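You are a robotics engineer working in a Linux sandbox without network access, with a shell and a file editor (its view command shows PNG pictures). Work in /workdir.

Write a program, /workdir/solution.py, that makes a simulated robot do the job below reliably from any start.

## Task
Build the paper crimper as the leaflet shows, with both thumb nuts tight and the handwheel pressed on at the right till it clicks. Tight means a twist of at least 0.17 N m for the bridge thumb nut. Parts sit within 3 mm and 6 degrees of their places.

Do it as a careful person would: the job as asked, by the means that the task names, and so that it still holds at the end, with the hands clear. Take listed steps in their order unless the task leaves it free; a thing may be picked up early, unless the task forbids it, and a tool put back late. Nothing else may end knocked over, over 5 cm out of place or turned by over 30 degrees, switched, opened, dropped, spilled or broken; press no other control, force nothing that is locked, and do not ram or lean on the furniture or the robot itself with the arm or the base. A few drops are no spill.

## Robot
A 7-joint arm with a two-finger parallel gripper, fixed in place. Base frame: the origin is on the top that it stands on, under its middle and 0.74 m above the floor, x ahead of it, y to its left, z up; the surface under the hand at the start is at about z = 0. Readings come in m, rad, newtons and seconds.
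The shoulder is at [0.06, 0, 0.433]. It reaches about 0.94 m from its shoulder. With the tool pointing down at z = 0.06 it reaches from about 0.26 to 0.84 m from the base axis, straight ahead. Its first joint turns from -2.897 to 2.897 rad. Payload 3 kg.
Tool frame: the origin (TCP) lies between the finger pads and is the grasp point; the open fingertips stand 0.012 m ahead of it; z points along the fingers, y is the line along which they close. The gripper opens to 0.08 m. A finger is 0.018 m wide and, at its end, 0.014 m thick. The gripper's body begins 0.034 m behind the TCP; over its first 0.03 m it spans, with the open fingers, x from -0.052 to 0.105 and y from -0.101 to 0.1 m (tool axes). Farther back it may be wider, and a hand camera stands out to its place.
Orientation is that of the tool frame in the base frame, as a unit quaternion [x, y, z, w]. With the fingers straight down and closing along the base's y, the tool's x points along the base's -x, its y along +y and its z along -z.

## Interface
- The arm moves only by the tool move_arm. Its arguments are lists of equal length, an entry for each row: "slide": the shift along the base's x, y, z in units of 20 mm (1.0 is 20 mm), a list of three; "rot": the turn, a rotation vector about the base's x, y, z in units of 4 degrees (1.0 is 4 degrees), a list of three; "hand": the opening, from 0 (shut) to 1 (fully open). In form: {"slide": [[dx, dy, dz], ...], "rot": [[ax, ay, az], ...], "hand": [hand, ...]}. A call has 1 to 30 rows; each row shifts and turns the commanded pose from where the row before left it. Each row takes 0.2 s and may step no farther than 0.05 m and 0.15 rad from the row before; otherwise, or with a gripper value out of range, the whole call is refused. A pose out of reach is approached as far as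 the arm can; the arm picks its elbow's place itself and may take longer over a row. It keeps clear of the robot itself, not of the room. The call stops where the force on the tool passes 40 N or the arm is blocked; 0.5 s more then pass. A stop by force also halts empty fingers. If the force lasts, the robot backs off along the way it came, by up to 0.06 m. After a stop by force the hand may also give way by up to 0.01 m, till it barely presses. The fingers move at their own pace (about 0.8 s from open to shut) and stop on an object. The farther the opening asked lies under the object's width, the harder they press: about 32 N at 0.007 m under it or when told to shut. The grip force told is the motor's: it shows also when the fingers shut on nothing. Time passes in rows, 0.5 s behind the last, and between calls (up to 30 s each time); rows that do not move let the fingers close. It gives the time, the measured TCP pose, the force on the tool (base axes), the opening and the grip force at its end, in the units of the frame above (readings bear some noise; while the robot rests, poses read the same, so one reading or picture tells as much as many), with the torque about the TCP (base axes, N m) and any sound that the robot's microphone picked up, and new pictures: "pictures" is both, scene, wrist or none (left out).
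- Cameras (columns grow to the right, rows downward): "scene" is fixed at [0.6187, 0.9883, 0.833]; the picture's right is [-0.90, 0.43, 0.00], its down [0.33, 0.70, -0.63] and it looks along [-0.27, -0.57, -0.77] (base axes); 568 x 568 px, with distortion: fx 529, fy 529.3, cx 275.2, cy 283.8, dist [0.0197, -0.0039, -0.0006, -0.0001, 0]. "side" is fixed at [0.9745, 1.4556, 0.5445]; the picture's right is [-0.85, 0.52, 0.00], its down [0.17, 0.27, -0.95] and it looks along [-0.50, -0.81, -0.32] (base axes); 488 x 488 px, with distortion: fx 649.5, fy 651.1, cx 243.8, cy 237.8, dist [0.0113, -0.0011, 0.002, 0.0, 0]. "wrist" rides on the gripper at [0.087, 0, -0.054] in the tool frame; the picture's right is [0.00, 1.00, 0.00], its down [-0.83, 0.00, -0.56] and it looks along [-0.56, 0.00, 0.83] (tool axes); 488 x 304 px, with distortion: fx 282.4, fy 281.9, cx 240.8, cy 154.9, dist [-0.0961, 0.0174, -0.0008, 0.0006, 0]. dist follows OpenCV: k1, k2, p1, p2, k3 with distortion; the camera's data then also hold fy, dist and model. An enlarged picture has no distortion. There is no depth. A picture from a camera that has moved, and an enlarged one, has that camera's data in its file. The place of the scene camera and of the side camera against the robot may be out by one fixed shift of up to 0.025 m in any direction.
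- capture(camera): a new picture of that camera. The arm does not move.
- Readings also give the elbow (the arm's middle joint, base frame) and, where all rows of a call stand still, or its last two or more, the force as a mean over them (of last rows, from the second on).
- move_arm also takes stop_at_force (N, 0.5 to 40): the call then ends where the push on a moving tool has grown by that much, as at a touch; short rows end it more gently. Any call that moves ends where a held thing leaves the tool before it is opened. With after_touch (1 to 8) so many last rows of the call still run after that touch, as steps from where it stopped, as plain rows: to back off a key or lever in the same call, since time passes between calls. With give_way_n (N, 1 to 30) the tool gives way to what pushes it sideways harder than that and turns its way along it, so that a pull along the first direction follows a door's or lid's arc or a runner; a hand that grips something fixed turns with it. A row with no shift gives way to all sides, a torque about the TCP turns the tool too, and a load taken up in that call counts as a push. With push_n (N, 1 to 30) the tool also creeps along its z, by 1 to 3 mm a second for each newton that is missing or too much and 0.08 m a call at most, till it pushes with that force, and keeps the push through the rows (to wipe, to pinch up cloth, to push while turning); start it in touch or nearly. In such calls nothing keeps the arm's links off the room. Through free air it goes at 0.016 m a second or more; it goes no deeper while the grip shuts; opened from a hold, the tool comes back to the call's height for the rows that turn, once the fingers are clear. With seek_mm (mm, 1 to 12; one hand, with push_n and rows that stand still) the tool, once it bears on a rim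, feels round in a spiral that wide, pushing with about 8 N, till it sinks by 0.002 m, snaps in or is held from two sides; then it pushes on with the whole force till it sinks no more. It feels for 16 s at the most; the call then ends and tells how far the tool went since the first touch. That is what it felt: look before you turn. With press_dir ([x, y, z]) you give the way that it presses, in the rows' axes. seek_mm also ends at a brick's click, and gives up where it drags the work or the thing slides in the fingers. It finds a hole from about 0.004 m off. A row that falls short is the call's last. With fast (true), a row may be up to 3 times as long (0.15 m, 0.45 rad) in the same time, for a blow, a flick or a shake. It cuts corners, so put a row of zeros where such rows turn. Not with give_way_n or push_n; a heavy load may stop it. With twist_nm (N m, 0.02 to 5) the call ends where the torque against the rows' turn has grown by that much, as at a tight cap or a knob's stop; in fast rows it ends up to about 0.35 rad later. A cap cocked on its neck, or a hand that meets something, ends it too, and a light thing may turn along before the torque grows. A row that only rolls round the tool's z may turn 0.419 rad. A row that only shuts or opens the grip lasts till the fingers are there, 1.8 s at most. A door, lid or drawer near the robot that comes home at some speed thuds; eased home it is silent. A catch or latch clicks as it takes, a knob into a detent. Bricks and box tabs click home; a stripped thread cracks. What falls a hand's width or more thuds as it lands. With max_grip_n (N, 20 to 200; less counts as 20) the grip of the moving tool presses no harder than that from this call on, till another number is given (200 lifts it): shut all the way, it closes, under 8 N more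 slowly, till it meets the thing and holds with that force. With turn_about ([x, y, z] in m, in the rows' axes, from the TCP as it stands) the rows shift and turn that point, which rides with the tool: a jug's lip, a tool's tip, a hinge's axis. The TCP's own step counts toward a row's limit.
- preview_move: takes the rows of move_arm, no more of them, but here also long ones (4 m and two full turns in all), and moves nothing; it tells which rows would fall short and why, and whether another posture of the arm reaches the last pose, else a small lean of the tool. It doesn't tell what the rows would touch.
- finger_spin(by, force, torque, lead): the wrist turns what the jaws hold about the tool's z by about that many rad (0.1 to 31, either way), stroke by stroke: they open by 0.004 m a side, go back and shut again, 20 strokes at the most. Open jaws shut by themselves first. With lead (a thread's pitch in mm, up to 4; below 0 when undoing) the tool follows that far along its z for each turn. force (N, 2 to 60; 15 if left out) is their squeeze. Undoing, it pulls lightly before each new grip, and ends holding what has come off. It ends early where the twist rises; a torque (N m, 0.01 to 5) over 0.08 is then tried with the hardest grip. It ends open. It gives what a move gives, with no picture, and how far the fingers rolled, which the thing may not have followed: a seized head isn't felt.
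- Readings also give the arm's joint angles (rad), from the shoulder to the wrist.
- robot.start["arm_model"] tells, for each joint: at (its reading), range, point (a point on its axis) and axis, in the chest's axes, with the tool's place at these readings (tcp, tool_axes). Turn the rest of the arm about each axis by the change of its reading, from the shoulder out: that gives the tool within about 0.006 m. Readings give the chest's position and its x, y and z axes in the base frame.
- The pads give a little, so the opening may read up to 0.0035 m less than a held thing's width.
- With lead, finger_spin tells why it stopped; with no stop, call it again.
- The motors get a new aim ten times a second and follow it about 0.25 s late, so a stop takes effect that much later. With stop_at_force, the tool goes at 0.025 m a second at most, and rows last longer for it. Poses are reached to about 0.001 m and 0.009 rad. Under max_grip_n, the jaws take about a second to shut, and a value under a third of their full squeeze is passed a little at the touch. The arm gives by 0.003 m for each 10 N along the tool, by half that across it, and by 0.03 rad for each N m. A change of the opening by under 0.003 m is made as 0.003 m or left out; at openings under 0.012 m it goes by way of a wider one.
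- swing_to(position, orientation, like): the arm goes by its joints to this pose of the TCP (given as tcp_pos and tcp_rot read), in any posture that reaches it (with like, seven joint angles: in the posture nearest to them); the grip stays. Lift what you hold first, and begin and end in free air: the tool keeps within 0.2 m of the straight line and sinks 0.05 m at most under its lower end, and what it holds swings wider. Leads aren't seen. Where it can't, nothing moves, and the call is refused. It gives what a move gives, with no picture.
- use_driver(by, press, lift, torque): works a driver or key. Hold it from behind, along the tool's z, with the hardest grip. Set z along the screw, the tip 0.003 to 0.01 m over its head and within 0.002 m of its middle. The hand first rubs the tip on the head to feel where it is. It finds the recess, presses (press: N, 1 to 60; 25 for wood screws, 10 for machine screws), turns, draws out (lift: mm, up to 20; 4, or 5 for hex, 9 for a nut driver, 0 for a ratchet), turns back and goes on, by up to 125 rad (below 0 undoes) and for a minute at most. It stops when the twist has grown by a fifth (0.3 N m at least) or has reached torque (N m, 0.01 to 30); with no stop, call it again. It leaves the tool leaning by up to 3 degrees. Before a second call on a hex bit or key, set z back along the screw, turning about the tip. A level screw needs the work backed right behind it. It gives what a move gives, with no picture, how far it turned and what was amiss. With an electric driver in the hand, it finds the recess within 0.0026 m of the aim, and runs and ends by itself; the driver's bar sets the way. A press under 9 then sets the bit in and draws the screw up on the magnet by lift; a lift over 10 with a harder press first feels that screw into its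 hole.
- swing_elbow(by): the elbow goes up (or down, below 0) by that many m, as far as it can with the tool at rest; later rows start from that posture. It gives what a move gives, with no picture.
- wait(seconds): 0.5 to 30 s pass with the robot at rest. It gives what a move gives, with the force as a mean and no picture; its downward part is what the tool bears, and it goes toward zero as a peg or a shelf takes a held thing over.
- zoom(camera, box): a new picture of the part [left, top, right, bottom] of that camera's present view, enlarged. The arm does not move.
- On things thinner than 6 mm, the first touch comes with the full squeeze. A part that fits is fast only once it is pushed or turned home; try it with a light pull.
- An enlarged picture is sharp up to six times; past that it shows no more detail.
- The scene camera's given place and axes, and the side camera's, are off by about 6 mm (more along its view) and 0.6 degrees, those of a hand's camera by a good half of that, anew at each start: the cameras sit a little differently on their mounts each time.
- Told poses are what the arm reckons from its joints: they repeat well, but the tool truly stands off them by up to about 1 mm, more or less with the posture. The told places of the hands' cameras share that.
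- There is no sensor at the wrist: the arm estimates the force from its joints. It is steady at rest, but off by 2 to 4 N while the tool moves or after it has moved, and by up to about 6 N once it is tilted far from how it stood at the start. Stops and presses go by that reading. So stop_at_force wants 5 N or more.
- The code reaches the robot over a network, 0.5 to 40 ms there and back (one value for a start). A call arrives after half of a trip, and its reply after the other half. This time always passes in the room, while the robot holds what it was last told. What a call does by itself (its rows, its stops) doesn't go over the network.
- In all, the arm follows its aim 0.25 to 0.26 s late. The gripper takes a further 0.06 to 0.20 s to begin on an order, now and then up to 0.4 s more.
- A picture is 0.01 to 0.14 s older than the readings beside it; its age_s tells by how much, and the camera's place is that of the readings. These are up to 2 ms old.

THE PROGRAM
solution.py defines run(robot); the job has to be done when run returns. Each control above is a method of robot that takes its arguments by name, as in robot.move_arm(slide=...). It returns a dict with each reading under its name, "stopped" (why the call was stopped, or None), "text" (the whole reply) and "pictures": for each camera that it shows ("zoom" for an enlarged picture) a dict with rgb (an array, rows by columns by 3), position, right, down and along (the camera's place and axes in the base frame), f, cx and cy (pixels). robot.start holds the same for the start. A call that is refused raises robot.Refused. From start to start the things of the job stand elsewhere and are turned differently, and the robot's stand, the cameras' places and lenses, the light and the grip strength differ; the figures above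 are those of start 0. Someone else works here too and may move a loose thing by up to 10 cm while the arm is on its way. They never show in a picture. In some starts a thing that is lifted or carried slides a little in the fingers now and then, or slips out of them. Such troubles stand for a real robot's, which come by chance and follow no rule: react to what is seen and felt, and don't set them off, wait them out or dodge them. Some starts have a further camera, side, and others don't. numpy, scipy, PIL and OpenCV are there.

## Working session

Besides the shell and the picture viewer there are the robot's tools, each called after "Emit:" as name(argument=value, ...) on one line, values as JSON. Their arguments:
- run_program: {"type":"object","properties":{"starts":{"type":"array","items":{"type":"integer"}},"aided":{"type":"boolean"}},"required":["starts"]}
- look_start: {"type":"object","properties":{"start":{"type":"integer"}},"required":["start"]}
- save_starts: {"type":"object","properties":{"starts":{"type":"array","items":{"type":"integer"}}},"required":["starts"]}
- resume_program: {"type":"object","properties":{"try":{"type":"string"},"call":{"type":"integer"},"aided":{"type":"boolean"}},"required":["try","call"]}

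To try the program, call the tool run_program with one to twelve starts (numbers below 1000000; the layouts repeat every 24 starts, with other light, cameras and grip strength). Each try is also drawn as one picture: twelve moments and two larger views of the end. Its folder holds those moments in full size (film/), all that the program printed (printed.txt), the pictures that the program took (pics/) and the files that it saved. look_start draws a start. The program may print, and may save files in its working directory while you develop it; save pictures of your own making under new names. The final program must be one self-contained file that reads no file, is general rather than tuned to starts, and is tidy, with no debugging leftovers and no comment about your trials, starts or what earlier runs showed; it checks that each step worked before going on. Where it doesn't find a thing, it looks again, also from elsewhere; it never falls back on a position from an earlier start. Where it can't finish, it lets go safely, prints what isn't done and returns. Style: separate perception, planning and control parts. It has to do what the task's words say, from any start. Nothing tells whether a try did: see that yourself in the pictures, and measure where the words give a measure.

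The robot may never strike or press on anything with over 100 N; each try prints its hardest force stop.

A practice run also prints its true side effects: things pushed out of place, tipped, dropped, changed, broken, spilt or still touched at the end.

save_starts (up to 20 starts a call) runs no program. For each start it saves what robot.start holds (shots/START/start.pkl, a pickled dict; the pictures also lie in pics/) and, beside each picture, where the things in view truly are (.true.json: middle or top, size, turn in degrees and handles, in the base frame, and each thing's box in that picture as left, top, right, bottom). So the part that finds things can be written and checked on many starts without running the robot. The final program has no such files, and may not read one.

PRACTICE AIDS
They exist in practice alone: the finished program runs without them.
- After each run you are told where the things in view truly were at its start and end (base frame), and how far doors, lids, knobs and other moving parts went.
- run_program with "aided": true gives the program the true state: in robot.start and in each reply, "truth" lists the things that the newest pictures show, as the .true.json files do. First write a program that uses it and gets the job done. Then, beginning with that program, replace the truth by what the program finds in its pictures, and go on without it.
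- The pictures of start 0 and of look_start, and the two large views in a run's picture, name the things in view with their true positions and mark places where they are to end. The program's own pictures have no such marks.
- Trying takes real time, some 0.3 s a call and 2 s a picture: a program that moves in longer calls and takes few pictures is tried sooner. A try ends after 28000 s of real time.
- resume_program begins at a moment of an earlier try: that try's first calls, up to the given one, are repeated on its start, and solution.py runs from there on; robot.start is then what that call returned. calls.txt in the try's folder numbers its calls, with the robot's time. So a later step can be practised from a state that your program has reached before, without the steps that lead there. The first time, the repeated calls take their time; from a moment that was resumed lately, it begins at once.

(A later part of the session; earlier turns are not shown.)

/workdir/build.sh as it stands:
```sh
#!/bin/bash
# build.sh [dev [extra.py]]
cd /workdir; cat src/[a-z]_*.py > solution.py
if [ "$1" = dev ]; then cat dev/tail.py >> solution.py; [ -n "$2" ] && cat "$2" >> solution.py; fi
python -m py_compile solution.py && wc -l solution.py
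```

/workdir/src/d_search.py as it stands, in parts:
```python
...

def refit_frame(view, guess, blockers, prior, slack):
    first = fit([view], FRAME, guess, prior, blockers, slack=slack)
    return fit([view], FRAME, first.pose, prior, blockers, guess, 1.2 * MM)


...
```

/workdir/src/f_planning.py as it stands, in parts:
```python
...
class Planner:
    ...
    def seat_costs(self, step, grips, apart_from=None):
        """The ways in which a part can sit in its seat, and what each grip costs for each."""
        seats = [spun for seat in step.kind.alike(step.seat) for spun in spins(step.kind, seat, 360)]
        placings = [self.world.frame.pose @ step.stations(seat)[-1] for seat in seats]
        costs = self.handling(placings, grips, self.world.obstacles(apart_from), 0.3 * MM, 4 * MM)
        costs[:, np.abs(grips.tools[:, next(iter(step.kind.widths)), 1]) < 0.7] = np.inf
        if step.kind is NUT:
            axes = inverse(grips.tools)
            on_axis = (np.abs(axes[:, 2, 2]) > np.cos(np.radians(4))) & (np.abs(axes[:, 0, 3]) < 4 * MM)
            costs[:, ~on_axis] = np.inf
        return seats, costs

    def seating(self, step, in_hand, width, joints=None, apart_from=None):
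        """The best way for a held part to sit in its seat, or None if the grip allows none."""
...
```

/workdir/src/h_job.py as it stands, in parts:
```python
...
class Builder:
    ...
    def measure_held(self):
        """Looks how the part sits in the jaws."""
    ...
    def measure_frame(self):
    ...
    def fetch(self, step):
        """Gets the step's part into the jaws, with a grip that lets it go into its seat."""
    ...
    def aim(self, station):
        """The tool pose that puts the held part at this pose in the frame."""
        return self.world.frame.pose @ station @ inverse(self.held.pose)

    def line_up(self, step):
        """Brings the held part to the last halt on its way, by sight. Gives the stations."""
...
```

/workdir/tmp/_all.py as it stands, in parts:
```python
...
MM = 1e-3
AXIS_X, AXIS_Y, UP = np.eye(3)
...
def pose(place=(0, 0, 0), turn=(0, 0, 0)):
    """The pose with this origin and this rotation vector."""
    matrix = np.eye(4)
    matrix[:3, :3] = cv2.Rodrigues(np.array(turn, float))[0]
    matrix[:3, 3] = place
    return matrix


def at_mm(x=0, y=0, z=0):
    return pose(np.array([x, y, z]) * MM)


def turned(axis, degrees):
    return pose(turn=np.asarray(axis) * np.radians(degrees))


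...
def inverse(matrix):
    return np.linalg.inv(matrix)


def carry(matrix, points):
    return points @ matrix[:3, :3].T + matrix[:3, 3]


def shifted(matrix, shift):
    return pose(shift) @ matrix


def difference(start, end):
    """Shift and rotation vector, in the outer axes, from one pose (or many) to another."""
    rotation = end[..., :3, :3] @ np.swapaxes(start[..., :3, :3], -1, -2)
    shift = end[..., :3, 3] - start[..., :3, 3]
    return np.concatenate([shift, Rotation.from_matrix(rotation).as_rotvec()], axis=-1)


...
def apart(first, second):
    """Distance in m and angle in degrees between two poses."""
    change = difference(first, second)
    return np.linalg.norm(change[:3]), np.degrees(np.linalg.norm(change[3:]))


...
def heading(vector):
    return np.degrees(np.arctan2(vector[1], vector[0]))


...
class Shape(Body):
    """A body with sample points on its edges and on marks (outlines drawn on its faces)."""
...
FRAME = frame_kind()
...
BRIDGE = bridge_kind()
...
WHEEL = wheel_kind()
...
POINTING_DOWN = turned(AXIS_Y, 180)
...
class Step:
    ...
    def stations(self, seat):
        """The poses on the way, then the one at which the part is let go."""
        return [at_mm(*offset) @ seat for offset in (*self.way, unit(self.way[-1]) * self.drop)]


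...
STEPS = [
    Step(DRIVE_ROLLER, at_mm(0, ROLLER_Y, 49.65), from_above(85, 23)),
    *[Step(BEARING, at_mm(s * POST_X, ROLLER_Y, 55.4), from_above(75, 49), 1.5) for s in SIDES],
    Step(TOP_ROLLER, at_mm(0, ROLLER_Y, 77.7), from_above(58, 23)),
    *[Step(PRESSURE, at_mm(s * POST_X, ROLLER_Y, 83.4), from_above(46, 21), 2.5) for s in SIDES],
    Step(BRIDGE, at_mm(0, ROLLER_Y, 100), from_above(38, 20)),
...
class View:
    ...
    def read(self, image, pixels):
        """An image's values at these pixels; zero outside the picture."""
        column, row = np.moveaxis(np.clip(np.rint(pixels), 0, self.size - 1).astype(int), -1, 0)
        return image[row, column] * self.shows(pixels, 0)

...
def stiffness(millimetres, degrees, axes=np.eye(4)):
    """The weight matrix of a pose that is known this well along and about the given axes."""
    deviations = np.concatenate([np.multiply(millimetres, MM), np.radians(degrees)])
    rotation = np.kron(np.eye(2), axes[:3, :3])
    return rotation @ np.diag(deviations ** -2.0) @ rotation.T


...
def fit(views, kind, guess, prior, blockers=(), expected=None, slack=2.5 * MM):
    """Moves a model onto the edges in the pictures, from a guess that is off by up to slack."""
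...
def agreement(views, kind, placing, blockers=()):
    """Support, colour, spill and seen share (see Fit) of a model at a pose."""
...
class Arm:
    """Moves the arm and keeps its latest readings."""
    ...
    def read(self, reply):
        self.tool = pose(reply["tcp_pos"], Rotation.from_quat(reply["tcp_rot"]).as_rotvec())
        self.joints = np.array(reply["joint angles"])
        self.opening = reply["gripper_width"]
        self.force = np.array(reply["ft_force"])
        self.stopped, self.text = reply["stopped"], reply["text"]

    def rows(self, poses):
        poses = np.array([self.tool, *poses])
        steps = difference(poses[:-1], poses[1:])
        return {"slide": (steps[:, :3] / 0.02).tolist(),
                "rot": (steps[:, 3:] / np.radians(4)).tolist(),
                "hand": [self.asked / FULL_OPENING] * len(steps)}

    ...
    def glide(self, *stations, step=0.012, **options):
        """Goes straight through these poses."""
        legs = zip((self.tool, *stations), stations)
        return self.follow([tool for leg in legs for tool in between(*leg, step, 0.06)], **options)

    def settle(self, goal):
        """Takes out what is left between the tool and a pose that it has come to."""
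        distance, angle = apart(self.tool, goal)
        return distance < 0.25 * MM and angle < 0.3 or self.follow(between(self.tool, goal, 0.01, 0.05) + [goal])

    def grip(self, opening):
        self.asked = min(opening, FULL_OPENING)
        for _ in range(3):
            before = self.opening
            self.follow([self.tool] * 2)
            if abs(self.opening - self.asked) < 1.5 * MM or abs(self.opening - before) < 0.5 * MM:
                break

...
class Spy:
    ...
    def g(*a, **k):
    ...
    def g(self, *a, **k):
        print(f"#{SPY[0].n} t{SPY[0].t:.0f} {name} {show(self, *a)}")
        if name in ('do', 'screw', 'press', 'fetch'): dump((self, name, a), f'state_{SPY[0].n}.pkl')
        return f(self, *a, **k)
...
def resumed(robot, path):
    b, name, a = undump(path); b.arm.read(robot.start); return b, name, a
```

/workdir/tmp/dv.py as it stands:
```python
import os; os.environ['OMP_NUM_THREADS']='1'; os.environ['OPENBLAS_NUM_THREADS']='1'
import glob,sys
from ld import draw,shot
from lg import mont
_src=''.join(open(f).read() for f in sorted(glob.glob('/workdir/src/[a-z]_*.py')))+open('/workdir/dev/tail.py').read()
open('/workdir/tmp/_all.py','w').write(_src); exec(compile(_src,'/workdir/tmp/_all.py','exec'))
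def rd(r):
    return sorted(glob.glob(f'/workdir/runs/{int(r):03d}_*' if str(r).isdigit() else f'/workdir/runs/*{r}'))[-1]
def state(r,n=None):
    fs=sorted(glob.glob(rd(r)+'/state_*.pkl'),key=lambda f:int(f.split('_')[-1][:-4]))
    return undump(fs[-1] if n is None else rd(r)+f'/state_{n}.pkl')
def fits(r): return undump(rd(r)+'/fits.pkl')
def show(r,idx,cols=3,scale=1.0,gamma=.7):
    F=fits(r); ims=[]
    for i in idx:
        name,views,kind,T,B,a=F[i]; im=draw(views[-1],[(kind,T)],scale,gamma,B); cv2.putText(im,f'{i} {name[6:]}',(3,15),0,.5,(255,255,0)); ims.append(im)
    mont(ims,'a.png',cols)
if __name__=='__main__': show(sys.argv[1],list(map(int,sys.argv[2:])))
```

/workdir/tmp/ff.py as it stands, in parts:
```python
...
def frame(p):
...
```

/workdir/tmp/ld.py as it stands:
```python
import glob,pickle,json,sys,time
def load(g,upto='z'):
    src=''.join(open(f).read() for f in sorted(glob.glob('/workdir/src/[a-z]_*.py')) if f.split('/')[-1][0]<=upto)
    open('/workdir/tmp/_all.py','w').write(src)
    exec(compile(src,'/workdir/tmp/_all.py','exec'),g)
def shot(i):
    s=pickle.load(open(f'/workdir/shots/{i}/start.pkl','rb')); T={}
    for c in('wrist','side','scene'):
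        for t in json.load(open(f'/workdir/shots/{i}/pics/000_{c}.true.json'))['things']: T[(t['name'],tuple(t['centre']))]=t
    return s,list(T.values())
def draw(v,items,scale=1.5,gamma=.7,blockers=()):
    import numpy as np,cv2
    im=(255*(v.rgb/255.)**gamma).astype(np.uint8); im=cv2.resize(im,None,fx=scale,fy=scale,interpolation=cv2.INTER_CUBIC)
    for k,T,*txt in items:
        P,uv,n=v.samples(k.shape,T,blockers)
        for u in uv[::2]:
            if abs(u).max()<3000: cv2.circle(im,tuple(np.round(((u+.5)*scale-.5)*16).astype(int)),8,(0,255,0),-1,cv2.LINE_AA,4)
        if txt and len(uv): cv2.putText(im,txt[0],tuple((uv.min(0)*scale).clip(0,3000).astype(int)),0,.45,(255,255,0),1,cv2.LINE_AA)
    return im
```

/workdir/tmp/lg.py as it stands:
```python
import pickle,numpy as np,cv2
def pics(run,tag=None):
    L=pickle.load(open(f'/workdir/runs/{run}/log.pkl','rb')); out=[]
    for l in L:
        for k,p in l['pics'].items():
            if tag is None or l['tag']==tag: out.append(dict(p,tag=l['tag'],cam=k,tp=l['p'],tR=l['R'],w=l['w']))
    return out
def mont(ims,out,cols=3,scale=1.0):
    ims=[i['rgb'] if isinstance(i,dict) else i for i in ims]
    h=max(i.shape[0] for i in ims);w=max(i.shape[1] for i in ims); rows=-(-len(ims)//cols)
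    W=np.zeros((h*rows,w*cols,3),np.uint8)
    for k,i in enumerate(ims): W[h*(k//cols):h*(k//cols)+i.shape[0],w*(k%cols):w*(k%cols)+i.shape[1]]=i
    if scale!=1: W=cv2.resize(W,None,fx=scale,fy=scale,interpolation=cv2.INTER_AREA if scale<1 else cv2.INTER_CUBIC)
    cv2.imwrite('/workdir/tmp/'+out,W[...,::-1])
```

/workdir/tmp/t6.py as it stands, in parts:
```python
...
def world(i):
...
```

```bash
cd /workdir/tmp; python - <<'E'
from dv import *
L=pickle.load(open(rd(15)+'/log.pkl','rb'))
for i in (42,43,44,45,46,47,73,74,75,76):
    o=L[i][2]; T=pose(o['tcp_pos'],Rotation.from_quat(o['tcp_rot']).as_rotvec())
    print(i+1,L[i][0],o['time_s'],o['tcp_pos'],T[:3,2].round(3),o['ft_torque'],o['joint angles'],[ (k,v) for k,v in o.items() if k not in ('text','time_s','tcp_pos','tcp_rot','ft_force','ft_torque','joint angles','elbow','chest position','chest axes','stopped')])
print(L[46][2]['text'])
E
ls ../runs/015_start6/ ../runs/015_start6/film; grep -n spin ../runs/015_start6/calls.txt
```

```text
43 move_arm 482.2 [0.4406, 0.1889, 0.1428] [-0.015 -0.007 -1.   ] [-0.16, 0.09, 0.23] [0.407, 0.314, 0.042, 2.608, -0.056, 0.239, -2.979] [('gripper_width', 0.0236), ('grasp_force', 43.7), ("joints allow a turn about the tool's z of", [5.934, -1.396])]
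44 move_arm 484.3 [0.4411, 0.1892, 0.1364] [-0.02  -0.001 -1.   ] [-0.24, -0.09, 0.22] [0.391, 0.337, 0.054, 2.601, -0.047, 0.223, -2.991] [('gripper_width', 0.0236), ('grasp_force', 44.0), ("joints allow a turn about the tool's z of", [5.934, -1.396]), ('stopped in row 6', "the force on the tool changed by as much as was asked; the commanded pose now lies on the row's line, as far along as the tool got")]
45 finger_spin 550.2 [0.4407, 0.1891, 0.1332] [-0.012 -0.001 -1.   ] [-0.24, -0.02, 0.31] [1.005, 0.398, -0.419, 2.566, 0.649, 0.274, 1.918] [('mean force', [-0.66, 1.02, -0.79]), ('gripper_width', 0.0378), ('grasp_force', 0.2), ('fingers rolled', 21.118), ('strokes', 7)]
46 finger_spin 612.4 [0.4409, 0.1888, 0.1316] [-0.009  0.011 -1.   ] [-0.31, 0.06, 0.26] [0.958, 0.396, -0.375, 2.566, 0.66, 0.257, 2.093] [('mean force', [-0.64, 1.69, -0.24]), ('gripper_width', 0.0378), ('grasp_force', 0.1), ('fingers rolled', 15.882), ('strokes', 6)]
47 finger_spin 692.1 [0.4409, 0.1878, 0.1317] [-0.006  0.006 -1.   ] [-0.04, 0.16, 0.05] [-0.059, 0.398, 0.391, 2.573, -0.62, 0.246, -1.192] [('mean force', [0.04, 0.72, -1.82]), ('gripper_width', 0.0369), ('grasp_force', 0.2), ('fingers rolled', 11.502), ('strokes', 8)]
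48 finger_spin 755.2 [0.4401, 0.1877, 0.1322] [-0.002  0.015 -1.   ] [-0.17, 0.11, 0.09] [0.908, 0.384, -0.332, 2.58, 0.621, 0.234, 2.082] [('mean force', [-0.49, 0.35, -0.94]), ('gripper_width', 0.0381), ('grasp_force', 0.1), ('fingers rolled', 16.755), ('strokes', 6)]
74 move_arm 787.3 [0.4866, 0.0892, 0.1354] [-0.006  0.    -1.   ] [-0.41, 0.16, 0.12] [0.187, 0.354, 0.014, 2.574, -0.014, 0.218, -2.217] [('gripper_width', 0.0239), ('grasp_force', 44.1), ("joints allow a turn about the tool's z of", [5.061, -2.269])]
75 finger_spin 853.1 [0.4862, 0.0898, 0.1324] [-0.012  0.008 -1.   ] [-0.08, -0.05, 0.06] [0.799, 0.429, -0.466, 2.524, 0.712, 0.309, 1.969] [('mean force', [-0.44, 0.87, 0.26]), ('gripper_width', 0.0381), ('grasp_force', 0.1), ('fingers rolled', 20.42), ('strokes', 7)]
76 finger_spin 915.9 [0.4861, 0.0896, 0.1292] [-0.006  0.013 -1.   ] [-0.38, 0.08, 0.01] [0.733, 0.426, -0.403, 2.527, 0.688, 0.283, 1.986] [('mean force', [-0.88, 1.79, -0.4]), ('gripper_width', 0.0378), ('grasp_force', 0.1), ('fingers rolled', 15.708), ('strokes', 6)]
77 finger_spin 942.7 [0.486, 0.0895, 0.1288] [-0.003  0.016 -1.   ] [-0.21, -0.03, 0.08] [0.588, 0.401, -0.283, 2.545, 0.552, 0.243, 1.477] [('mean force', [-1.04, -0.04, -0.15]), ('gripper_width', 0.0378), ('grasp_force', 0.1), ('fingers rolled', 2.67), ('strokes', 3)]
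time_s: 692.1
tcp_pos: [0.4409, 0.1878, 0.1317]
tcp_rot: [0.868, -0.497, -0.004, -0.001]
ft_force: [0.4, 0.4, -1.9]
mean force: [0.04, 0.72, -1.82]
ft_torque: [-0.04, 0.16, 0.05]
gripper_width: 0.0369
grasp_force: 0.2
joint angles: [-0.059, 0.398, 0.391, 2.573, -0.62, 0.246, -1.192]
elbow: [0.2539, 0.02, 0.6948]
chest position: [-0.0001, -0.0, 0.433]
chest axes: [[1.0, 0.0, 0.0], [0.0, 1.0, 0.0], [0.0, 0.0, 1.0]]
fingers rolled: 11.502
strokes: 8
../runs/015_start6/:
calls.txt
dev.txt
film
film.png
fits.pkl
log.pkl
pics
printed.txt
solution.py
state_0.pkl
state_108.pkl
state_43.pkl
state_52.pkl
state_73.pkl
state_81.pkl
sw.pkl

../runs/015_start6/film:
00_429s.png
01_452s.png
02_477s.png
03_550s.png
04_612s.png
05_692s.png
06_692s.png
07_755s.png
08_853s.png
09_916s.png
10_964s.png
11_1009s.png
343:343 550.2 s finger_spin
344:344 612.4 s finger_spin
345:345 692.1 s finger_spin
346:346 755.2 s finger_spin
373:373 853.1 s finger_spin
374:374 915.9 s finger_spin
375:375 942.7 s finger_spin
```

```bash
cd /workdir; cat > dev/r2.py <<'E'
def nut_truth(robot):
    robot.capture(camera='scene')
    return [(t.get('middle'), t.get('turn', t.get('turned'))) if 0 else {k: v for k, v in t.items() if k not in ('box', 'name', 'size')} for t in robot.truth if 'nut' in str(t.get('name')) and t['middle'][2] > .1]
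def DEV(robot):
    arm = Arm(robot)
    print(nut_truth(robot))
    for k in range(4):
        o = robot.finger_spin(by=3.0, force=15, torque=0.26, lead=1.0)
        print(o['time_s'], o['tcp_pos'], o['ft_torque'], nut_truth(robot))
E
./build.sh dev dev/r2.py; python -c "
import json,glob; print(json.load(open(sorted(glob.glob('shots/0/pics/*scene.true.json'))[0])).__repr__()[:500])"
```

```text
2132 solution.py
{'time_s': 0.0, 'things': [{'name': 'paper crimper frame', 'centre': [0.342, 0.498, 0.064], 'size': [0.15, 0.135, 0.116], 'yaw': 9.0, 'tilt': 0, 'foot_top_z': [0.006, 0.122], 'box': [243, 272, 349, 370]}, {'name': 'silver drive roller', 'centre': [0.216, 0.723, 0.024], 'size': [0.028, 0.028, 0.14], 'yaw': -5.0, 'tilt': 90, 'foot_top_z': [0.01, 0.038], 'box': [396, 360, 451, 429]}, {'name': 'gold top roller', 'centre': [0.231, 0.275, 0.024], 'size': [0.028, 0.028, 0.124], 'yaw': 2.0, 'tilt': 90, 
```

Emit:
resume_program(try="015_start6", call=344, aided=true)

```text
start 6: the program ran to its end; ended at 612 s after 1 calls; force stops 0; side effects: none; picture: runs/016_start6/film.png
truly, at the start (base frame, m): paper crimper frame middle [0.481, 0.141, 0.064], turned 94.0 degrees; silver drive roller middle [0.592, 0.366, 0.024], turned -55.0 degrees; gold top roller middle [0.276, 0.05, 0.024], turned -44.0 degrees; white bearing block middle [0.308, -0.097, 0.02], turned -11.0 degrees; black pressure block middle [0.266, -0.032, 0.014], turned 51.0 degrees; white bearing block middle [0.677, 0.278, 0.02], turned -45.0 degrees; black pressure block middle [0.788, 0.344, 0.014], turned -174.0 degrees; silver bridge middle [0.424, -0.071, 0.017], turned 45.0 degrees; black feed plate middle [0.686, 0.191, 0.02], turned 45.0 degrees; bridge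 thumb nut middle [0.251, -0.091, 0.012], turned -86.0 degrees; bridge thumb nut middle [0.636, 0.332, 0.012], turned -44.0 degrees; black handwheel middle [0.761, 0.266, 0.034], turned -136.0 degrees; paper crimper leaflet middle [0.312, 0.365, 0.133], turned 53.0 degrees; blue project board middle [0.509, 0.127, 0.011], turned 45.0 degrees
truly, at the end (base frame, m): paper crimper frame middle [0.481, 0.141, 0.064], turned 94.0 degrees; silver drive roller middle [0.463, 0.147, 0.056], turned 4.0 degrees; gold top roller middle [0.463, 0.139, 0.084], turned 4.0 degrees; white bearing block middle [0.459, 0.19, 0.076], turned 94.0 degrees; white bearing block middle [0.467, 0.088, 0.076], turned -86.0 degrees; black pressure block middle [0.459, 0.19, 0.098], turned -86.0 degrees; silver bridge middle [0.463, 0.14, 0.11], turned 95.0 degrees; black feed plate middle [0.686, 0.191, 0.02], turned 45.0 degrees; bridge thumb nut middle [0.44, 0.189, 0.12], turned 44.0 degrees; bridge thumb nut middle [0.664, 0.324, 0.012], turned -50.0 degrees; black handwheel middle [0.535, 0.296, 0.031], turned 120.0 degrees; blue project board middle [0.509, 0.127, 0.011], turned 45.0 degrees; paper crimper leaflet middle [0.312, 0.365, 0.133], turned 53.0 degrees
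EXC KeyError('middle')
calls 1 sim 0 cpu 1 wall 1
```

```bash
cd /workdir; ./dt 16 300
```

```text
 Traceback (most recent call last):
 KeyError: 'middle'
 
EXC KeyError('middle')
calls 1 sim 0 cpu 1 wall 1
```

```bash
cd /workdir; cat > dev/r2.py <<'E'
def nut_truth(robot):
    robot.capture(camera='scene')
    return [{k: v for k, v in t.items() if k not in ('box', 'name', 'size')} for t in robot.truth if 'nut' in str(t.get('name')) and t['centre'][2] > .1]
def DEV(robot):
    arm = Arm(robot)
    print(nut_truth(robot))
    for k in range(5):
        o = robot.finger_spin(by=3.0, force=15, torque=0.26, lead=1.0)
        print(' ', o['time_s'], o['tcp_pos'], o['ft_torque'], nut_truth(robot))
E
./build.sh dev dev/r2.py
```

```text
2132 solution.py
```

Emit:
resume_program(try="015_start6", call=344, aided=true)

```text
start 6: the program ran to its end; ended at 741 s after 11 calls; force stops 0; side effects: none; picture: runs/017_start6/film.png
truly, at the start (base frame, m): paper crimper frame middle [0.481, 0.141, 0.064], turned 94.0 degrees; silver drive roller middle [0.592, 0.366, 0.024], turned -55.0 degrees; gold top roller middle [0.276, 0.05, 0.024], turned -44.0 degrees; white bearing block middle [0.308, -0.097, 0.02], turned -11.0 degrees; black pressure block middle [0.266, -0.032, 0.014], turned 51.0 degrees; white bearing block middle [0.677, 0.278, 0.02], turned -45.0 degrees; black pressure block middle [0.788, 0.344, 0.014], turned -174.0 degrees; silver bridge middle [0.424, -0.071, 0.017], turned 45.0 degrees; black feed plate middle [0.686, 0.191, 0.02], turned 45.0 degrees; bridge thumb nut middle [0.251, -0.091, 0.012], turned -86.0 degrees; bridge thumb nut middle [0.636, 0.332, 0.012], turned -44.0 degrees; black handwheel middle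 [0.761, 0.266, 0.034], turned -136.0 degrees; paper crimper leaflet middle [0.312, 0.365, 0.133], turned 53.0 degrees; blue project board middle [0.509, 0.127, 0.011], turned 45.0 degrees
truly, at the end (base frame, m): paper crimper frame middle [0.481, 0.141, 0.064], turned 94.0 degrees; silver drive roller middle [0.463, 0.147, 0.056], turned 4.0 degrees; gold top roller middle [0.463, 0.139, 0.084], turned 4.0 degrees; white bearing block middle [0.459, 0.19, 0.076], turned 95.0 degrees; white bearing block middle [0.467, 0.088, 0.076], turned -86.0 degrees; black pressure block middle [0.459, 0.19, 0.098], turned -86.0 degrees; silver bridge middle [0.463, 0.14, 0.11], turned 95.0 degrees; black feed plate middle [0.686, 0.191, 0.02], turned 45.0 degrees; bridge thumb nut middle [0.44, 0.189, 0.119], turned -85.0 degrees; bridge thumb nut middle [0.663, 0.324, 0.012], turned -50.0 degrees; black handwheel middle [0.535, 0.296, 0.031], turned 120.0 degrees; blue project board middle [0.509, 0.127, 0.011], turned 45.0 degrees; paper crimper leaflet middle [0.312, 0.365, 0.133], turned 53.0 degrees
[{'centre': [0.44, 0.189, 0.12], 'yaw': 44.0, 'tilt': 0, 'foot_top_z': [0.114, 0.126]}]
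calls 11 sim 741.3 cpu 1 wall 240
```

```bash
cd /workdir; ./dt 17 300
```

```text
[{'centre': [0.44, 0.189, 0.12], 'yaw': 44.0, 'tilt': 0, 'foot_top_z': [0.114, 0.126]}]
  #2 finger_spin {'by': 3.0, 'force': 15, 'torque': 0.26, 'lead': 1.0} z0.1321 f[0.1, 1.9, -0.2] w0.0372 None fingers rolled: 3.002 strokes: 3
  635.9 [0.4405, 0.1886, 0.1321] [-0.47, 0.17, 0.02] [{'centre': [0.44, 0.189, 0.119], 'yaw': -83.0, 'tilt': 0, 'foot_top_z': [0.113, 0.125]}]
  #4 finger_spin {'by': 3.0, 'force': 15, 'torque': 0.26, 'lead': 1.0} z0.1319 f[-0.6, 1.4, 0.2] w0.0378 None fingers rolled: 3.002 strokes: 3
  662.6 [0.4406, 0.1889, 0.1319] [-0.37, 0.16, -0.02] [{'centre': [0.44, 0.189, 0.119], 'yaw': -84.0, 'tilt': 0, 'foot_top_z': [0.113, 0.125]}]
  #6 finger_spin {'by': 3.0, 'force': 15, 'torque': 0.26, 'lead': 1.0} z0.132 f[-0.4, 0.3, -0.4] w0.0375 None fingers rolled: 3.002 strokes: 3
  689.8 [0.4403, 0.1886, 0.132] [-0.1, -0.01, -0.17] [{'centre': [0.44, 0.189, 0.119], 'yaw': -84.0, 'tilt': 0, 'foot_top_z': [0.113, 0.125]}]
  #8 finger_spin {'by': 3.0, 'force': 15, 'torque': 0.26, 'lead': 1.0} z0.1319 f[-1.1, 2.8, -1.6] w0.0369 None fingers rolled: 3.002 strokes: 3
  715.9 [0.4404, 0.1885, 0.1319] [-0.41, -0.06, 0.07] [{'centre': [0.44, 0.189, 0.119], 'yaw': -84.0, 'tilt': 0, 'foot_top_z': [0.113, 0.125]}]
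  #10 finger_spin {'by': 3.0, 'force': 15, 'torque': 0.26, 'lead': 1.0} z0.132 f[0.8, 0.5, 0.1] w0.0381 None fingers rolled: 3.002 strokes: 3
  741.3 [0.4405, 0.1885, 0.132] [-0.25, 0.3, 0.07] [{'centre': [0.44, 0.189, 0.119], 'yaw': -85.0, 'tilt': 0, 'foot_top_z': [0.113, 0.125]}]
calls 11 sim 741.3 cpu 1 wall 240
```

```bash
cd /workdir; cat > dev/r2.py <<'E'
def nut_truth(robot):
    robot.capture(camera='scene')
    return [(t['centre'], t['yaw']) for t in robot.truth if 'nut' in str(t.get('name')) and t['centre'][2] > .1]
def DEV(robot):
    arm = Arm(robot); arm.asked = 0.036
    def rep(tag):
        o = robot.log[-1][2]; print(' ', tag, o['time_s'], o['tcp_pos'], 'yaw', round(heading(arm.tool[:3, 1])), 'tz', o['ft_torque'][2], 'w', o['gripper_width'], o['grasp_force'], str(o['stopped'])[:60], nut_truth(robot))
    def place(yaw, z): return pose((0.4406, 0.1888, z)) @ turned(UP, yaw) @ POINTING_DOWN
    y0 = heading(arm.tool[:3, 1]) - 90
    def roll(y_from, y_to, z, step, **o):
        n = int(np.ceil(abs(y_to - y_from) / step)); poses = [place(y, z) for y in np.linspace(y_from, y_to, n + 1)[1:]]
        arm.read(robot.move_arm(**arm.rows(poses), pictures='none', **o))
    arm.glide(place(y0, 0.1275)); rep('down')
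    roll(y0, y0 + 200, 0.1275, 22); rep('back'); arm.settle(place(y0 + 200, 0.1275))
    arm.grip(0); rep('shut')
    roll(y0 + 200, y0 + 50, 0.1275, 8, twist_nm=0.15); rep('turn .15')
    for tw in (0.26, 0.35, 0.5):
        y = heading(arm.tool[:3, 1]) - 90
        arm.grip(0.036); rep('open'); arm.settle(place(y, 0.1275)); arm.grip(0); rep('shut')
        roll(y, y - 25, 0.1275, 1.5, twist_nm=tw); rep(f'turn {tw}')
    arm.grip(0.036); rep('open')
E
./build.sh dev dev/r2.py
```

```text
2144 solution.py
```

Emit:
resume_program(try="015_start6", call=344, aided=true)

```text
start 6: the program ran to its end; ended at 654 s after 36 calls; force stops 0; side effects: none; picture: runs/018_start6/film.png
truly, at the start (base frame, m): paper crimper frame middle [0.481, 0.141, 0.064], turned 94.0 degrees; silver drive roller middle [0.592, 0.366, 0.024], turned -55.0 degrees; gold top roller middle [0.276, 0.05, 0.024], turned -44.0 degrees; white bearing block middle [0.308, -0.097, 0.02], turned -11.0 degrees; black pressure block middle [0.266, -0.032, 0.014], turned 51.0 degrees; white bearing block middle [0.677, 0.278, 0.02], turned -45.0 degrees; black pressure block middle [0.788, 0.344, 0.014], turned -174.0 degrees; silver bridge middle [0.424, -0.071, 0.017], turned 45.0 degrees; black feed plate middle [0.686, 0.191, 0.02], turned 45.0 degrees; bridge thumb nut middle [0.251, -0.091, 0.012], turned -86.0 degrees; bridge thumb nut middle [0.636, 0.332, 0.012], turned -44.0 degrees; black handwheel middle [0.761, 0.266, 0.034], turned -136.0 degrees; paper crimper leaflet middle [0.312, 0.365, 0.133], turned 53.0 degrees; blue project board middle [0.509, 0.127, 0.011], turned 45.0 degrees
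truly, at the end (base frame, m): paper crimper frame middle [0.481, 0.141, 0.064], turned 94.0 degrees; silver drive roller middle [0.463, 0.147, 0.056], turned 4.0 degrees; gold top roller middle [0.463, 0.139, 0.084], turned 4.0 degrees; white bearing block middle [0.459, 0.19, 0.076], turned 94.0 degrees; white bearing block middle [0.467, 0.088, 0.076], turned -86.0 degrees; black pressure block middle [0.459, 0.19, 0.098], turned -86.0 degrees; silver bridge middle [0.463, 0.14, 0.11], turned 95.0 degrees; black feed plate middle [0.686, 0.191, 0.02], turned 45.0 degrees; bridge thumb nut middle [0.44, 0.189, 0.119], turned -90.0 degrees; bridge thumb nut middle [0.664, 0.324, 0.012], turned -50.0 degrees; black handwheel middle [0.535, 0.296, 0.031], turned 120.0 degrees; blue project board middle [0.509, 0.127, 0.011], turned 45.0 degrees; paper crimper leaflet middle [0.312, 0.365, 0.133], turned 53.0 degrees
calls 36 sim 653.8 cpu 1 wall 99
```

```bash
cd /workdir; ./dt 18 300
```

```text
  down 612.6 [0.4406, 0.1887, 0.1276] yaw -32 tz 0.1 w 0.0375 0.1 None [([0.44, 0.189, 0.12], 44.0)]
  back 615.2 [0.4407, 0.1888, 0.1273] yaw 168 tz 0.03 w 0.0375 0.1 None [([0.44, 0.189, 0.12], 44.0)]
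  shut 618.2 [0.4407, 0.189, 0.128] yaw 168 tz 0.01 w 0.0239 44.3 None [([0.44, 0.189, 0.12], 44.0)]
  #9 move_arm {'twist_nm': 0.15} z0.1277 f[-1.4, 0.5, 0.1] w0.0239 stopped in row 13: the torque grew by the amount asked; the commanded pose is now the measured one 
  turn .15 622.8 [0.4409, 0.1887, 0.1277] yaw 81 tz 0.13 w 0.0239 43.5 stopped in row 13: the torque grew by the amount asked; the  [([0.44, 0.189, 0.119], -43.0)]
  open 623.9 [0.4409, 0.1887, 0.1276] yaw 81 tz 0.1 w 0.036 0.0 None [([0.44, 0.189, 0.119], -43.0)]
  shut 627.2 [0.4409, 0.1887, 0.1276] yaw 81 tz 0.1 w 0.0239 44.7 None [([0.44, 0.189, 0.119], -43.0)]
  turn 0.26 631.1 [0.4408, 0.1886, 0.1276] yaw 56 tz 0.1 w 0.0239 44.0 None [([0.44, 0.189, 0.119], -67.0)]
  open 632.3 [0.4408, 0.1885, 0.1274] yaw 56 tz 0.06 w 0.036 0.2 None [([0.44, 0.189, 0.119], -67.0)]
  shut 635.5 [0.4401, 0.1892, 0.1272] yaw 56 tz -0.02 w 0.0239 44.1 None [([0.44, 0.189, 0.119], -68.0)]
  turn 0.35 642.2 [0.4403, 0.1892, 0.1273] yaw 32 tz 0.1 w 0.0239 43.7 None [([0.44, 0.189, 0.119], -86.0)]
  open 643.4 [0.4403, 0.1892, 0.1273] yaw 31 tz 0.01 w 0.036 0.0 None [([0.44, 0.189, 0.119], -86.0)]
  shut 646.5 [0.4402, 0.1892, 0.1277] yaw 32 tz 0.05 w 0.0239 44.3 None [([0.44, 0.189, 0.119], -86.0)]
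  #33 move_arm {'twist_nm': 0.5} z0.1277 f[-1.1, 1.0, -1.8] w0.0236 stopped in row 15: the torque grew by the amount asked; the commanded pose is now the measured one 
  turn 0.5 652.6 [0.4405, 0.1888, 0.1277] yaw 12 tz 0.03 w 0.0236 43.9 stopped in row 15: the torque grew by the amount asked; the  [([0.44, 0.189, 0.119], -90.0)]
  open 653.8 [0.4405, 0.1888, 0.1277] yaw 12 tz 0.07 w 0.0357 0.0 None [([0.44, 0.189, 0.119], -90.0)]
calls 36 sim 653.8 cpu 1 wall 99
```

```bash
cd /workdir; cat > dev/r2.py <<'E'
def nut_truth(robot):
    robot.capture(camera='scene')
    return [t['yaw'] for t in robot.truth if 'nut' in str(t.get('name')) and t['centre'][2] > .1]
def DEV(robot):
    arm = Arm(robot); arm.asked = 0.036
    def rep(tag):
        o = robot.log[-1][2]; print(' ', tag, 'yaw', round(heading(arm.tool[:3, 1]), 1), 'tz', o['ft_torque'][2], 'f', o['ft_force'], 'w', o['gripper_width'], o['grasp_force'], str(o['stopped'])[:20], nut_truth(robot))
    def place(yaw, z): return pose((0.4404, 0.1888, z)) @ turned(UP, yaw) @ POINTING_DOWN
    y0 = heading(arm.tool[:3, 1]) - 90
    def roll(y_from, y_to, z, step, **o):
        n = int(np.ceil(abs(y_to - y_from) / step)); poses = [place(y, z) for y in np.linspace(y_from, y_to, n + 1)[1:]]
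        arm.read(robot.move_arm(**arm.rows(poses), pictures='none', **o))
    arm.glide(place(y0, 0.1275))
    roll(y0, y0 + 200, 0.1275, 22); arm.settle(place(y0 + 200, 0.1275))
    arm.grip(0); rep('shut')
    roll(y0 + 200, y0 + 82, 0.1275, 15); rep('turn')
    for k in range(12):
        arm.read(robot.move_arm(slide=[[0, 0, 0]], rot=[[0, 0, -0.75]], hand=[0], pictures='none')); rep('step')
    robot.wait(seconds=2); rep('wait')
    for k in range(2):
        arm.read(robot.move_arm(slide=[[0, 0, 0]] * 6, rot=[[0, 0, -2]] * 6, hand=[0] * 6, pictures='none')); rep('fast')
    arm.grip(0.036); rep('open')
E
./build.sh dev dev/r2.py
```

```text
2145 solution.py
```

Emit:
resume_program(try="015_start6", call=344, aided=true)

```text
start 6: the program ran to its end; ended at 637 s after 40 calls; force stops 0; side effects: none; picture: runs/019_start6/film.png
truly, at the start (base frame, m): paper crimper frame middle [0.481, 0.141, 0.064], turned 94.0 degrees; silver drive roller middle [0.592, 0.366, 0.024], turned -55.0 degrees; gold top roller middle [0.276, 0.05, 0.024], turned -44.0 degrees; white bearing block middle [0.308, -0.097, 0.02], turned -11.0 degrees; black pressure block middle [0.266, -0.032, 0.014], turned 51.0 degrees; white bearing block middle [0.677, 0.278, 0.02], turned -45.0 degrees; black pressure block middle [0.788, 0.344, 0.014], turned -174.0 degrees; silver bridge middle [0.424, -0.071, 0.017], turned 45.0 degrees; black feed plate middle [0.686, 0.191, 0.02], turned 45.0 degrees; bridge thumb nut middle [0.251, -0.091, 0.012], turned -86.0 degrees; bridge thumb nut middle [0.636, 0.332, 0.012], turned -44.0 degrees; black handwheel middle [0.761, 0.266, 0.034], turned -136.0 degrees; paper crimper leaflet middle [0.312, 0.365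, 0.133], turned 53.0 degrees; blue project board middle [0.509, 0.127, 0.011], turned 45.0 degrees
truly, at the end (base frame, m): paper crimper frame middle [0.481, 0.141, 0.064], turned 94.0 degrees; silver drive roller middle [0.463, 0.147, 0.056], turned 4.0 degrees; gold top roller middle [0.463, 0.139, 0.084], turned 4.0 degrees; white bearing block middle [0.459, 0.19, 0.076], turned 94.0 degrees; white bearing block middle [0.467, 0.088, 0.076], turned -86.0 degrees; black pressure block middle [0.459, 0.19, 0.098], turned -86.0 degrees; silver bridge middle [0.463, 0.14, 0.11], turned 95.0 degrees; black feed plate middle [0.686, 0.191, 0.02], turned 45.0 degrees; bridge thumb nut middle [0.44, 0.189, 0.119], turned -94.0 degrees; bridge thumb nut middle [0.664, 0.324, 0.012], turned -50.0 degrees; black handwheel middle [0.535, 0.296, 0.031], turned 120.0 degrees; blue project board middle [0.509, 0.127, 0.011], turned 45.0 degrees; paper crimper leaflet middle [0.312, 0.365, 0.133], turned 53.0 degrees
calls 40 sim 636.6 cpu 1 wall 72
```

```bash
cd /workdir; ./dt 19 300
```

```text
  shut yaw 167.7 tz 0.01 f [2.0, 0.9, -1.6] w 0.0239 44.5 None [44.0]
  turn yaw 50.1 tz -0.02 f [-0.7, 1.2, 1.0] w 0.0239 43.9 None [-73.0]
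  step yaw 47.3 tz 0.04 f [0.3, 0.7, 5.2] w 0.0239 43.7 None [-76.0]
  step yaw 44.4 tz 0.15 f [-1.6, 1.9, 3.0] w 0.0239 44.2 None [-79.0]
  step yaw 41.3 tz 0.22 f [-0.7, -0.1, 3.1] w 0.0239 43.6 None [-82.0]
  step yaw 38.7 tz 0.2 f [0.2, 1.1, 2.7] w 0.0239 44.3 None [-85.0]
  step yaw 35.7 tz 0.15 f [-2.2, 0.2, 3.6] w 0.0239 44.2 None [-86.0]
  step yaw 32.5 tz 0.21 f [-1.0, 0.4, 1.9] w 0.0239 44.1 None [-86.0]
  step yaw 29.3 tz 0.08 f [-2.0, -1.1, 4.3] w 0.0239 43.9 None [-86.0]
  step yaw 26.2 tz 0.08 f [-2.3, -1.1, 3.1] w 0.0236 43.4 None [-86.0]
  step yaw 23.0 tz 0.03 f [-2.4, 0.0, 3.7] w 0.0236 44.2 None [-86.0]
  step yaw 20.4 tz 0.11 f [-0.3, 0.5, 2.8] w 0.0236 44.4 None [-86.0]
  step yaw 17.8 tz 0.27 f [-1.5, 0.4, 1.6] w 0.0236 43.9 None [-86.0]
  step yaw 14.6 tz 0.35 f [-0.3, -0.2, 2.5] w 0.0236 43.6 None [-88.0]
  wait yaw 14.6 tz 0.15 f [-0.6, 0.0, 3.4] w 0.0236 43.9 None [-88.0]
  fast yaw -33.5 tz 0.17 f [1.2, 2.3, -0.1] w 0.0239 44.1 None [-94.0]
  #37 move_arm {} z0.1275 f[-4.2, -2.7, 3.4] w0.0239 None out of reach, approached as far as the arm can: row 4 (row 4: joint 7 at its end (1 is at the shoulder); short by 0.0 m and 0.14 rad)
  fast yaw -56.3 tz 0.03 f [-4.2, -2.7, 3.4] w 0.0239 43.9 None [-94.0]
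  open yaw -56.2 tz -0.01 f [1.4, 1.1, -0.9] w 0.0357 0.0 None [-94.0]
calls 40 sim 636.6 cpu 1 wall 72
```

```bash
cd /workdir/tmp; python - <<'E'
from dv import *
F=fits(12); name,views,kind,T,B,a=F[42]
v=views[0]; N=a[2]@a[1].seat
r=fit([v],kind,N,stiffness((1,1,.3),(1,1,1),a[2]),B); print(r.quality,r.support,difference(N,r.pose)*1e3)
G=fits(15); n2,v2,k2,T2,B2,a2=G[31]
mont([draw(v,[(kind,T)],1.0,.7,B),draw(v,[(kind,r.pose)],1.0,.7,B),draw(v2[0],[(k2,T2)],1.0,.7,B2),draw(G[18][1][0],[(FRAME,G[18][3])],1.0,.7,G[18][4])],'a.png',2)
b,_,_=state(15); k=b.planner.kinematics; print(k.low,k.high)
E
```

```text
0.6985757874686971 0.5853463909384302 [-1.95320576e-01 -5.97683280e-01 -2.04452419e-02 -2.79298942e+01
  1.19569903e+00  1.16190861e+01]
[-2.79234 -1.65788 -2.79234  0.51    -2.79234 -0.50596 -3.57774] [2.79234 1.65788 2.79234 2.96687 2.79234 3.05414 2.00694]
```

View /workdir/tmp/a.png

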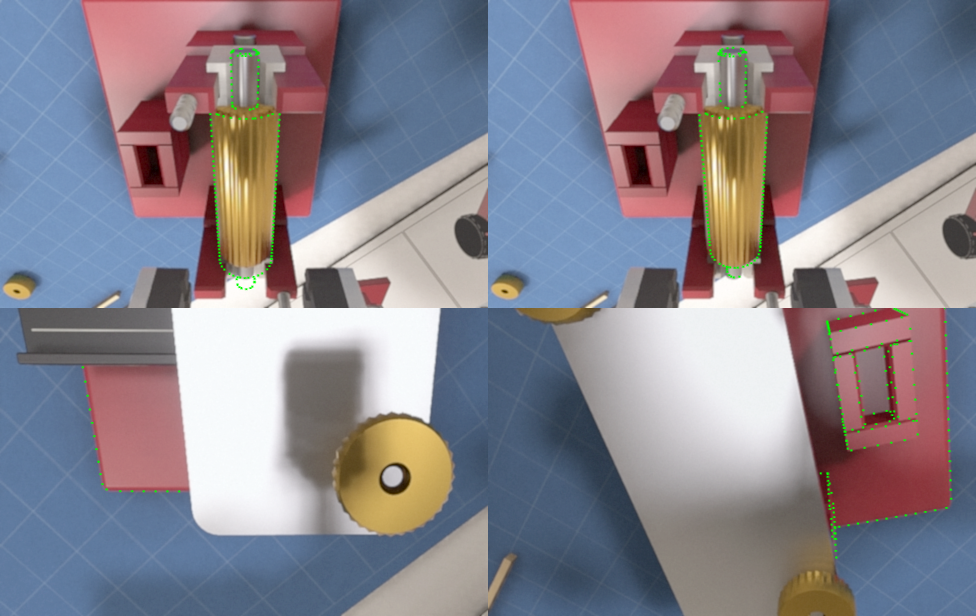

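```bash
cd /workdir; python - <<'E'
p='src/f_planning.py'; s=open(p).read()
s=s.replace('''            costs[:, ~on_axis] = np.inf
''','''            costs[:, ~on_axis] = np.inf
        if step.kind is WHEEL:        # with the camera over the bridge, the frame would be hidden
            costs += 3 * (grips.tools[:, 0, 0] < 0)
''')
open(p,'w').write(s)
E
cat > dev/r1.py <<'E'
def DEV(robot):
    b, name, a = resumed(robot, '/workdir/runs/013_start6/state_106.pkl')
    b.world.loose = [t for t in b.world.loose if t.kind is not BRIDGE]
    b.world.seated.append(STEPS[6]); b.arm.asked = b.arm.opening
    step = STEPS[10]; arm = b.arm
    b.fetch(step); stations = b.line_up(step)
    def rep(tag):
        o = robot.log[-1][2]; robot.capture(camera='wrist'); robot.capture(camera='scene')
        F = b.world.frame.pose
        print(' ', tag, (carry(inverse(F), (arm.tool @ b.held.pose)[:3, 3]) * 1e3).round(1), (F[:3, :3].T @ arm.force).round(1), [l for l in o['text'].split('\n') if 'heard' in l], [(t['name'][-5:], (carry(inverse(F), np.array(t['centre'])) * 1e3).round(1).tolist()) for t in robot.truth if any(k in t['name'] for k in ('wheel', 'frame', 'drive'))])
    rep('lined')
    for x in (11, 8, 5, 2, 0, -2, -4, -6):
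        goal = b.aim(at_mm(x=x) @ stations[-1])
        arm.glide(goal, step=1 * MM, stop_at_force=32); rep(x)
        if 'click' in arm.text: break
    b.measure_held(); b.measure_frame(); rep('measured')
E
./build.sh dev dev/r1.py
```

```text
2141 solution.py
```

Emit:
resume_program(try="013_start6", call=298, aided=true)

```text
start 6: the program ran to its end; ended at 452 s after 18 calls; force stops 0; side effects: crimp wheel is still touched; picture: runs/020_start6/film.png
truly, at the start (base frame, m): paper crimper frame middle [0.481, 0.141, 0.064], turned 94.0 degrees; silver drive roller middle [0.592, 0.366, 0.024], turned -55.0 degrees; gold top roller middle [0.276, 0.05, 0.024], turned -44.0 degrees; white bearing block middle [0.308, -0.097, 0.02], turned -11.0 degrees; black pressure block middle [0.266, -0.032, 0.014], turned 51.0 degrees; white bearing block middle [0.677, 0.278, 0.02], turned -45.0 degrees; black pressure block middle [0.788, 0.344, 0.014], turned -174.0 degrees; silver bridge middle [0.424, -0.071, 0.017], turned 45.0 degrees; black feed plate middle [0.686, 0.191, 0.02], turned 45.0 degrees; bridge thumb nut middle [0.251, -0.091, 0.012], turned -86.0 degrees; bridge thumb nut middle [0.636, 0.332, 0.012], turned -44.0 degrees; black handwheel middle [0.761, 0.266, 0.034], turned -136.0 degrees; paper crimper leaflet middle [0.312, 0.365, 0.133], turned 53.0 degrees; blue project board middle [0.509, 0.127, 0.011], turned 45.0 degrees
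truly, at the end (base frame, m): paper crimper frame middle [0.481, 0.141, 0.064], turned 94.0 degrees; silver drive roller middle [0.463, 0.147, 0.056], turned 4.0 degrees; gold top roller middle [0.463, 0.139, 0.084], turned 4.0 degrees; white bearing block middle [0.459, 0.19, 0.076], turned 94.0 degrees; white bearing block middle [0.467, 0.088, 0.076], turned -86.0 degrees; silver bridge middle [0.463, 0.14, 0.11], turned 95.0 degrees; black feed plate middle [0.686, 0.191, 0.02], turned 45.0 degrees; bridge thumb nut middle [0.251, -0.091, 0.012], turned -86.0 degrees; bridge thumb nut middle [0.663, 0.324, 0.012], turned -50.0 degrees; black handwheel middle [0.455, 0.248, 0.151], turned 3.0 degrees; paper crimper leaflet middle [0.312, 0.365, 0.133], turned 53.0 degrees; blue project board middle [0.509, 0.127, 0.011], turned 45.0 degrees
EXC Setback("the frame isn't where it was")
calls 18 sim 451.7 cpu 4 wall 26
```

```bash
cd /workdir; ./dt 20 300
```

```text
  #3 [0] loose handwheel q0.76 (s0.61 c0.98 v1.00) d0.0 0.1 -0.9 -0.4 -0.3 -0.1 at [535.9 297.1  27.7]
#6 t437 take handwheel p10 r0 w50 [0. 5.] c3.6
  #7 [1] loose handwheel q0.71 (s0.54 c0.97 v1.00) d-0.4 -1.0 3.6 -0.3 1.6 0.4 at [535.5 296.2  31.4]
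  #10 move_arm {'stop_at_force': 9} z0.0361 f[-1.1, 1.5, -1.3] w0.0605 None 
  #17 [2] held handwheel q0.68 (s0.63 c1.00 v0.78) d-0.2 -0.9 -0.2 -0.1 -0.4 0.1
  #18 [3] frame frame q0.42 (s0.92 c0.26 v0.09) d0.9 0.7 -0.1 0.1 -0.0 -0.0
 Traceback (most recent call last):
 <run_path>.Setback: the frame isn't where it was
 
EXC Setback("the frame isn't where it was")
calls 18 sim 451.7 cpu 4 wall 26
```

```bash
cd /workdir/tmp; cat > d2.py <<'E'
from dv import *
from dataclasses import replace
@cache
def assembly(kinds_n):
    solids=[h.points/MM for h in FRAME.shape.hulls]
    for st in kinds_n: solids+=[carry(st.seat,h.points)/MM for h in st.kind.shape.hulls]
    return replace(FRAME,shape=Shape(solids,spacing=2.5))
for r in (12,13,15,20):
  for i,(name,views,kind,T,B,a) in enumerate(fits(r)):
    if name!='refit_frame': continue
    G=a[1]
    st=[s for s in STEPS if any(b is s.kind.shape and apart(p,G@s.seat)[0]<1e-4 for b,p in B)]
    if len(st)<4 : continue
    B2=[(b,p) for b,p in B if not any(b is s.kind.shape and apart(p,G@s.seat)[0]<1e-4 for s in st)]
    t=time.time(); K=assembly(tuple(st)); t1=time.time()
    f=fit(views,K,G,a[3],B2,slack=a[4]); f=fit(views,K,f.pose,a[3],B2,G,1.2*MM)
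    f0=agreement(views,FRAME,T,B)
    off=shifted(G,(0.02,0.012,0)); g=fit(views,K,off,a[3],B2,slack=a[4]); g=fit(views,K,g.pose,a[3],B2,off,1.2*MM)
    d=difference(T,f.pose); print(r,i,len(st),f's{f0[0]:.2f} v{f0[3]:.2f} | s{f.support:.2f} c{f.colour:.2f} v{f.seen:.2f}',(d[:3]*1e3).round(1),np.degrees(d[5]).round(1),f'off s{g.support:.2f}',round(t1-t,1),round(time.time()-t1,1))
E
python d2.py
```

```text
13 12 4 s0.82 v0.63 | s0.67 c0.65 v0.81 [ 0.  -0.   0.1] -0.1 off s0.16 0.4 1.1
13 14 4 s0.81 v0.49 | s0.72 c0.62 v0.72 [ 0.  -0.1 -0. ] 0.0 off s0.17 0.0 1.0
13 15 4 s0.83 v0.62 | s0.68 c0.65 v0.80 [ 0. -0.  0.] -0.0 off s0.20 0.0 1.0
13 20 5 s0.76 v0.57 | s0.64 c0.61 v0.83 [ 0. -0.  0.] 0.0 off s0.20 0.4 1.1
13 22 5 s0.73 v0.57 | s0.61 c0.66 v0.83 [ 0.  -0.1  0. ] 0.1 off s0.19 0.0 1.0
13 23 5 s0.70 v0.56 | s0.60 c0.61 v0.83 [-0. -0.  0.] -0.0 off s0.18 0.0 1.1
13 28 6 s0.80 v0.21 | s0.73 c0.74 v0.33 [-0.   0.  -0.2] 0.1 off s0.16 0.5 1.1
13 30 6 s0.82 v0.25 | s0.77 c0.68 v0.36 [ 0.  -0.1 -0.1] -0.0 off s0.21 0.0 1.1
13 31 6 s0.36 v0.67 | s0.30 c0.33 v0.94 [-0. -0.  0.] 0.0 off s0.13 0.0 1.2
15 7 7 s0.80 v0.51 | s0.71 c0.49 v0.91 [0.1 0.1 0.1] 0.1 off s0.12 0.5 1.3
15 9 7 s0.82 v0.48 | s0.69 c0.51 v0.85 [0.  0.1 0.2] 0.0 off s0.21 0.0 1.3
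15 10 8 s0.68 v0.51 | s0.66 c0.52 v0.96 [0. 0. 0.] 0.0 off s0.13 0.5 1.4
15 15 8 s0.78 v0.59 | s0.74 c0.67 v0.89 [-0.  0. -0.] 0.0 off s0.11 0.0 1.4
15 17 8 s0.79 v0.57 | s0.73 c0.75 v0.85 [-0.   0.  -0.1] 0.1 off s0.11 0.0 1.4
15 18 9 s0.90 v0.30 | s0.79 c0.27 v0.63 [-0.   0.1  0.2] -0.0 off s0.11 0.6 1.6
15 23 9 s0.87 v0.55 | s0.79 c0.84 v0.65 [ 0. -0. -0.] -0.0 off s0.19 0.0 1.6
15 25 9 s0.82 v0.39 | s0.82 c0.68 v0.34 [ 0. -0. -0.] 0.0 off s0.10 0.0 1.6
15 26 10 s0.79 v0.40 | s0.61 c0.44 v0.87 [-0.2  0.  -0.1] 0.2 off s0.21 0.7 1.7
15 31 10 s1.00 v0.03 | s0.72 c0.13 v0.47 [ 0.1  0.1 -0.1] 0.2 off s0.20 0.0 1.6
15 33 10 s0.96 v0.04 | s0.70 c0.13 v0.47 [-0.2  0.   0.6] -0.1 off s0.16 0.0 1.6
15 35 10 s0.97 v0.04 | s0.70 c0.13 v0.47 [-0.2  0.   0.6] -0.1 off s0.16 0.0 1.5
20 3 7 s0.92 v0.09 | s0.87 c0.22 v0.35 [-0.1 -0.1  0.2] 0.0 off s0.21 0.0 1.2
```

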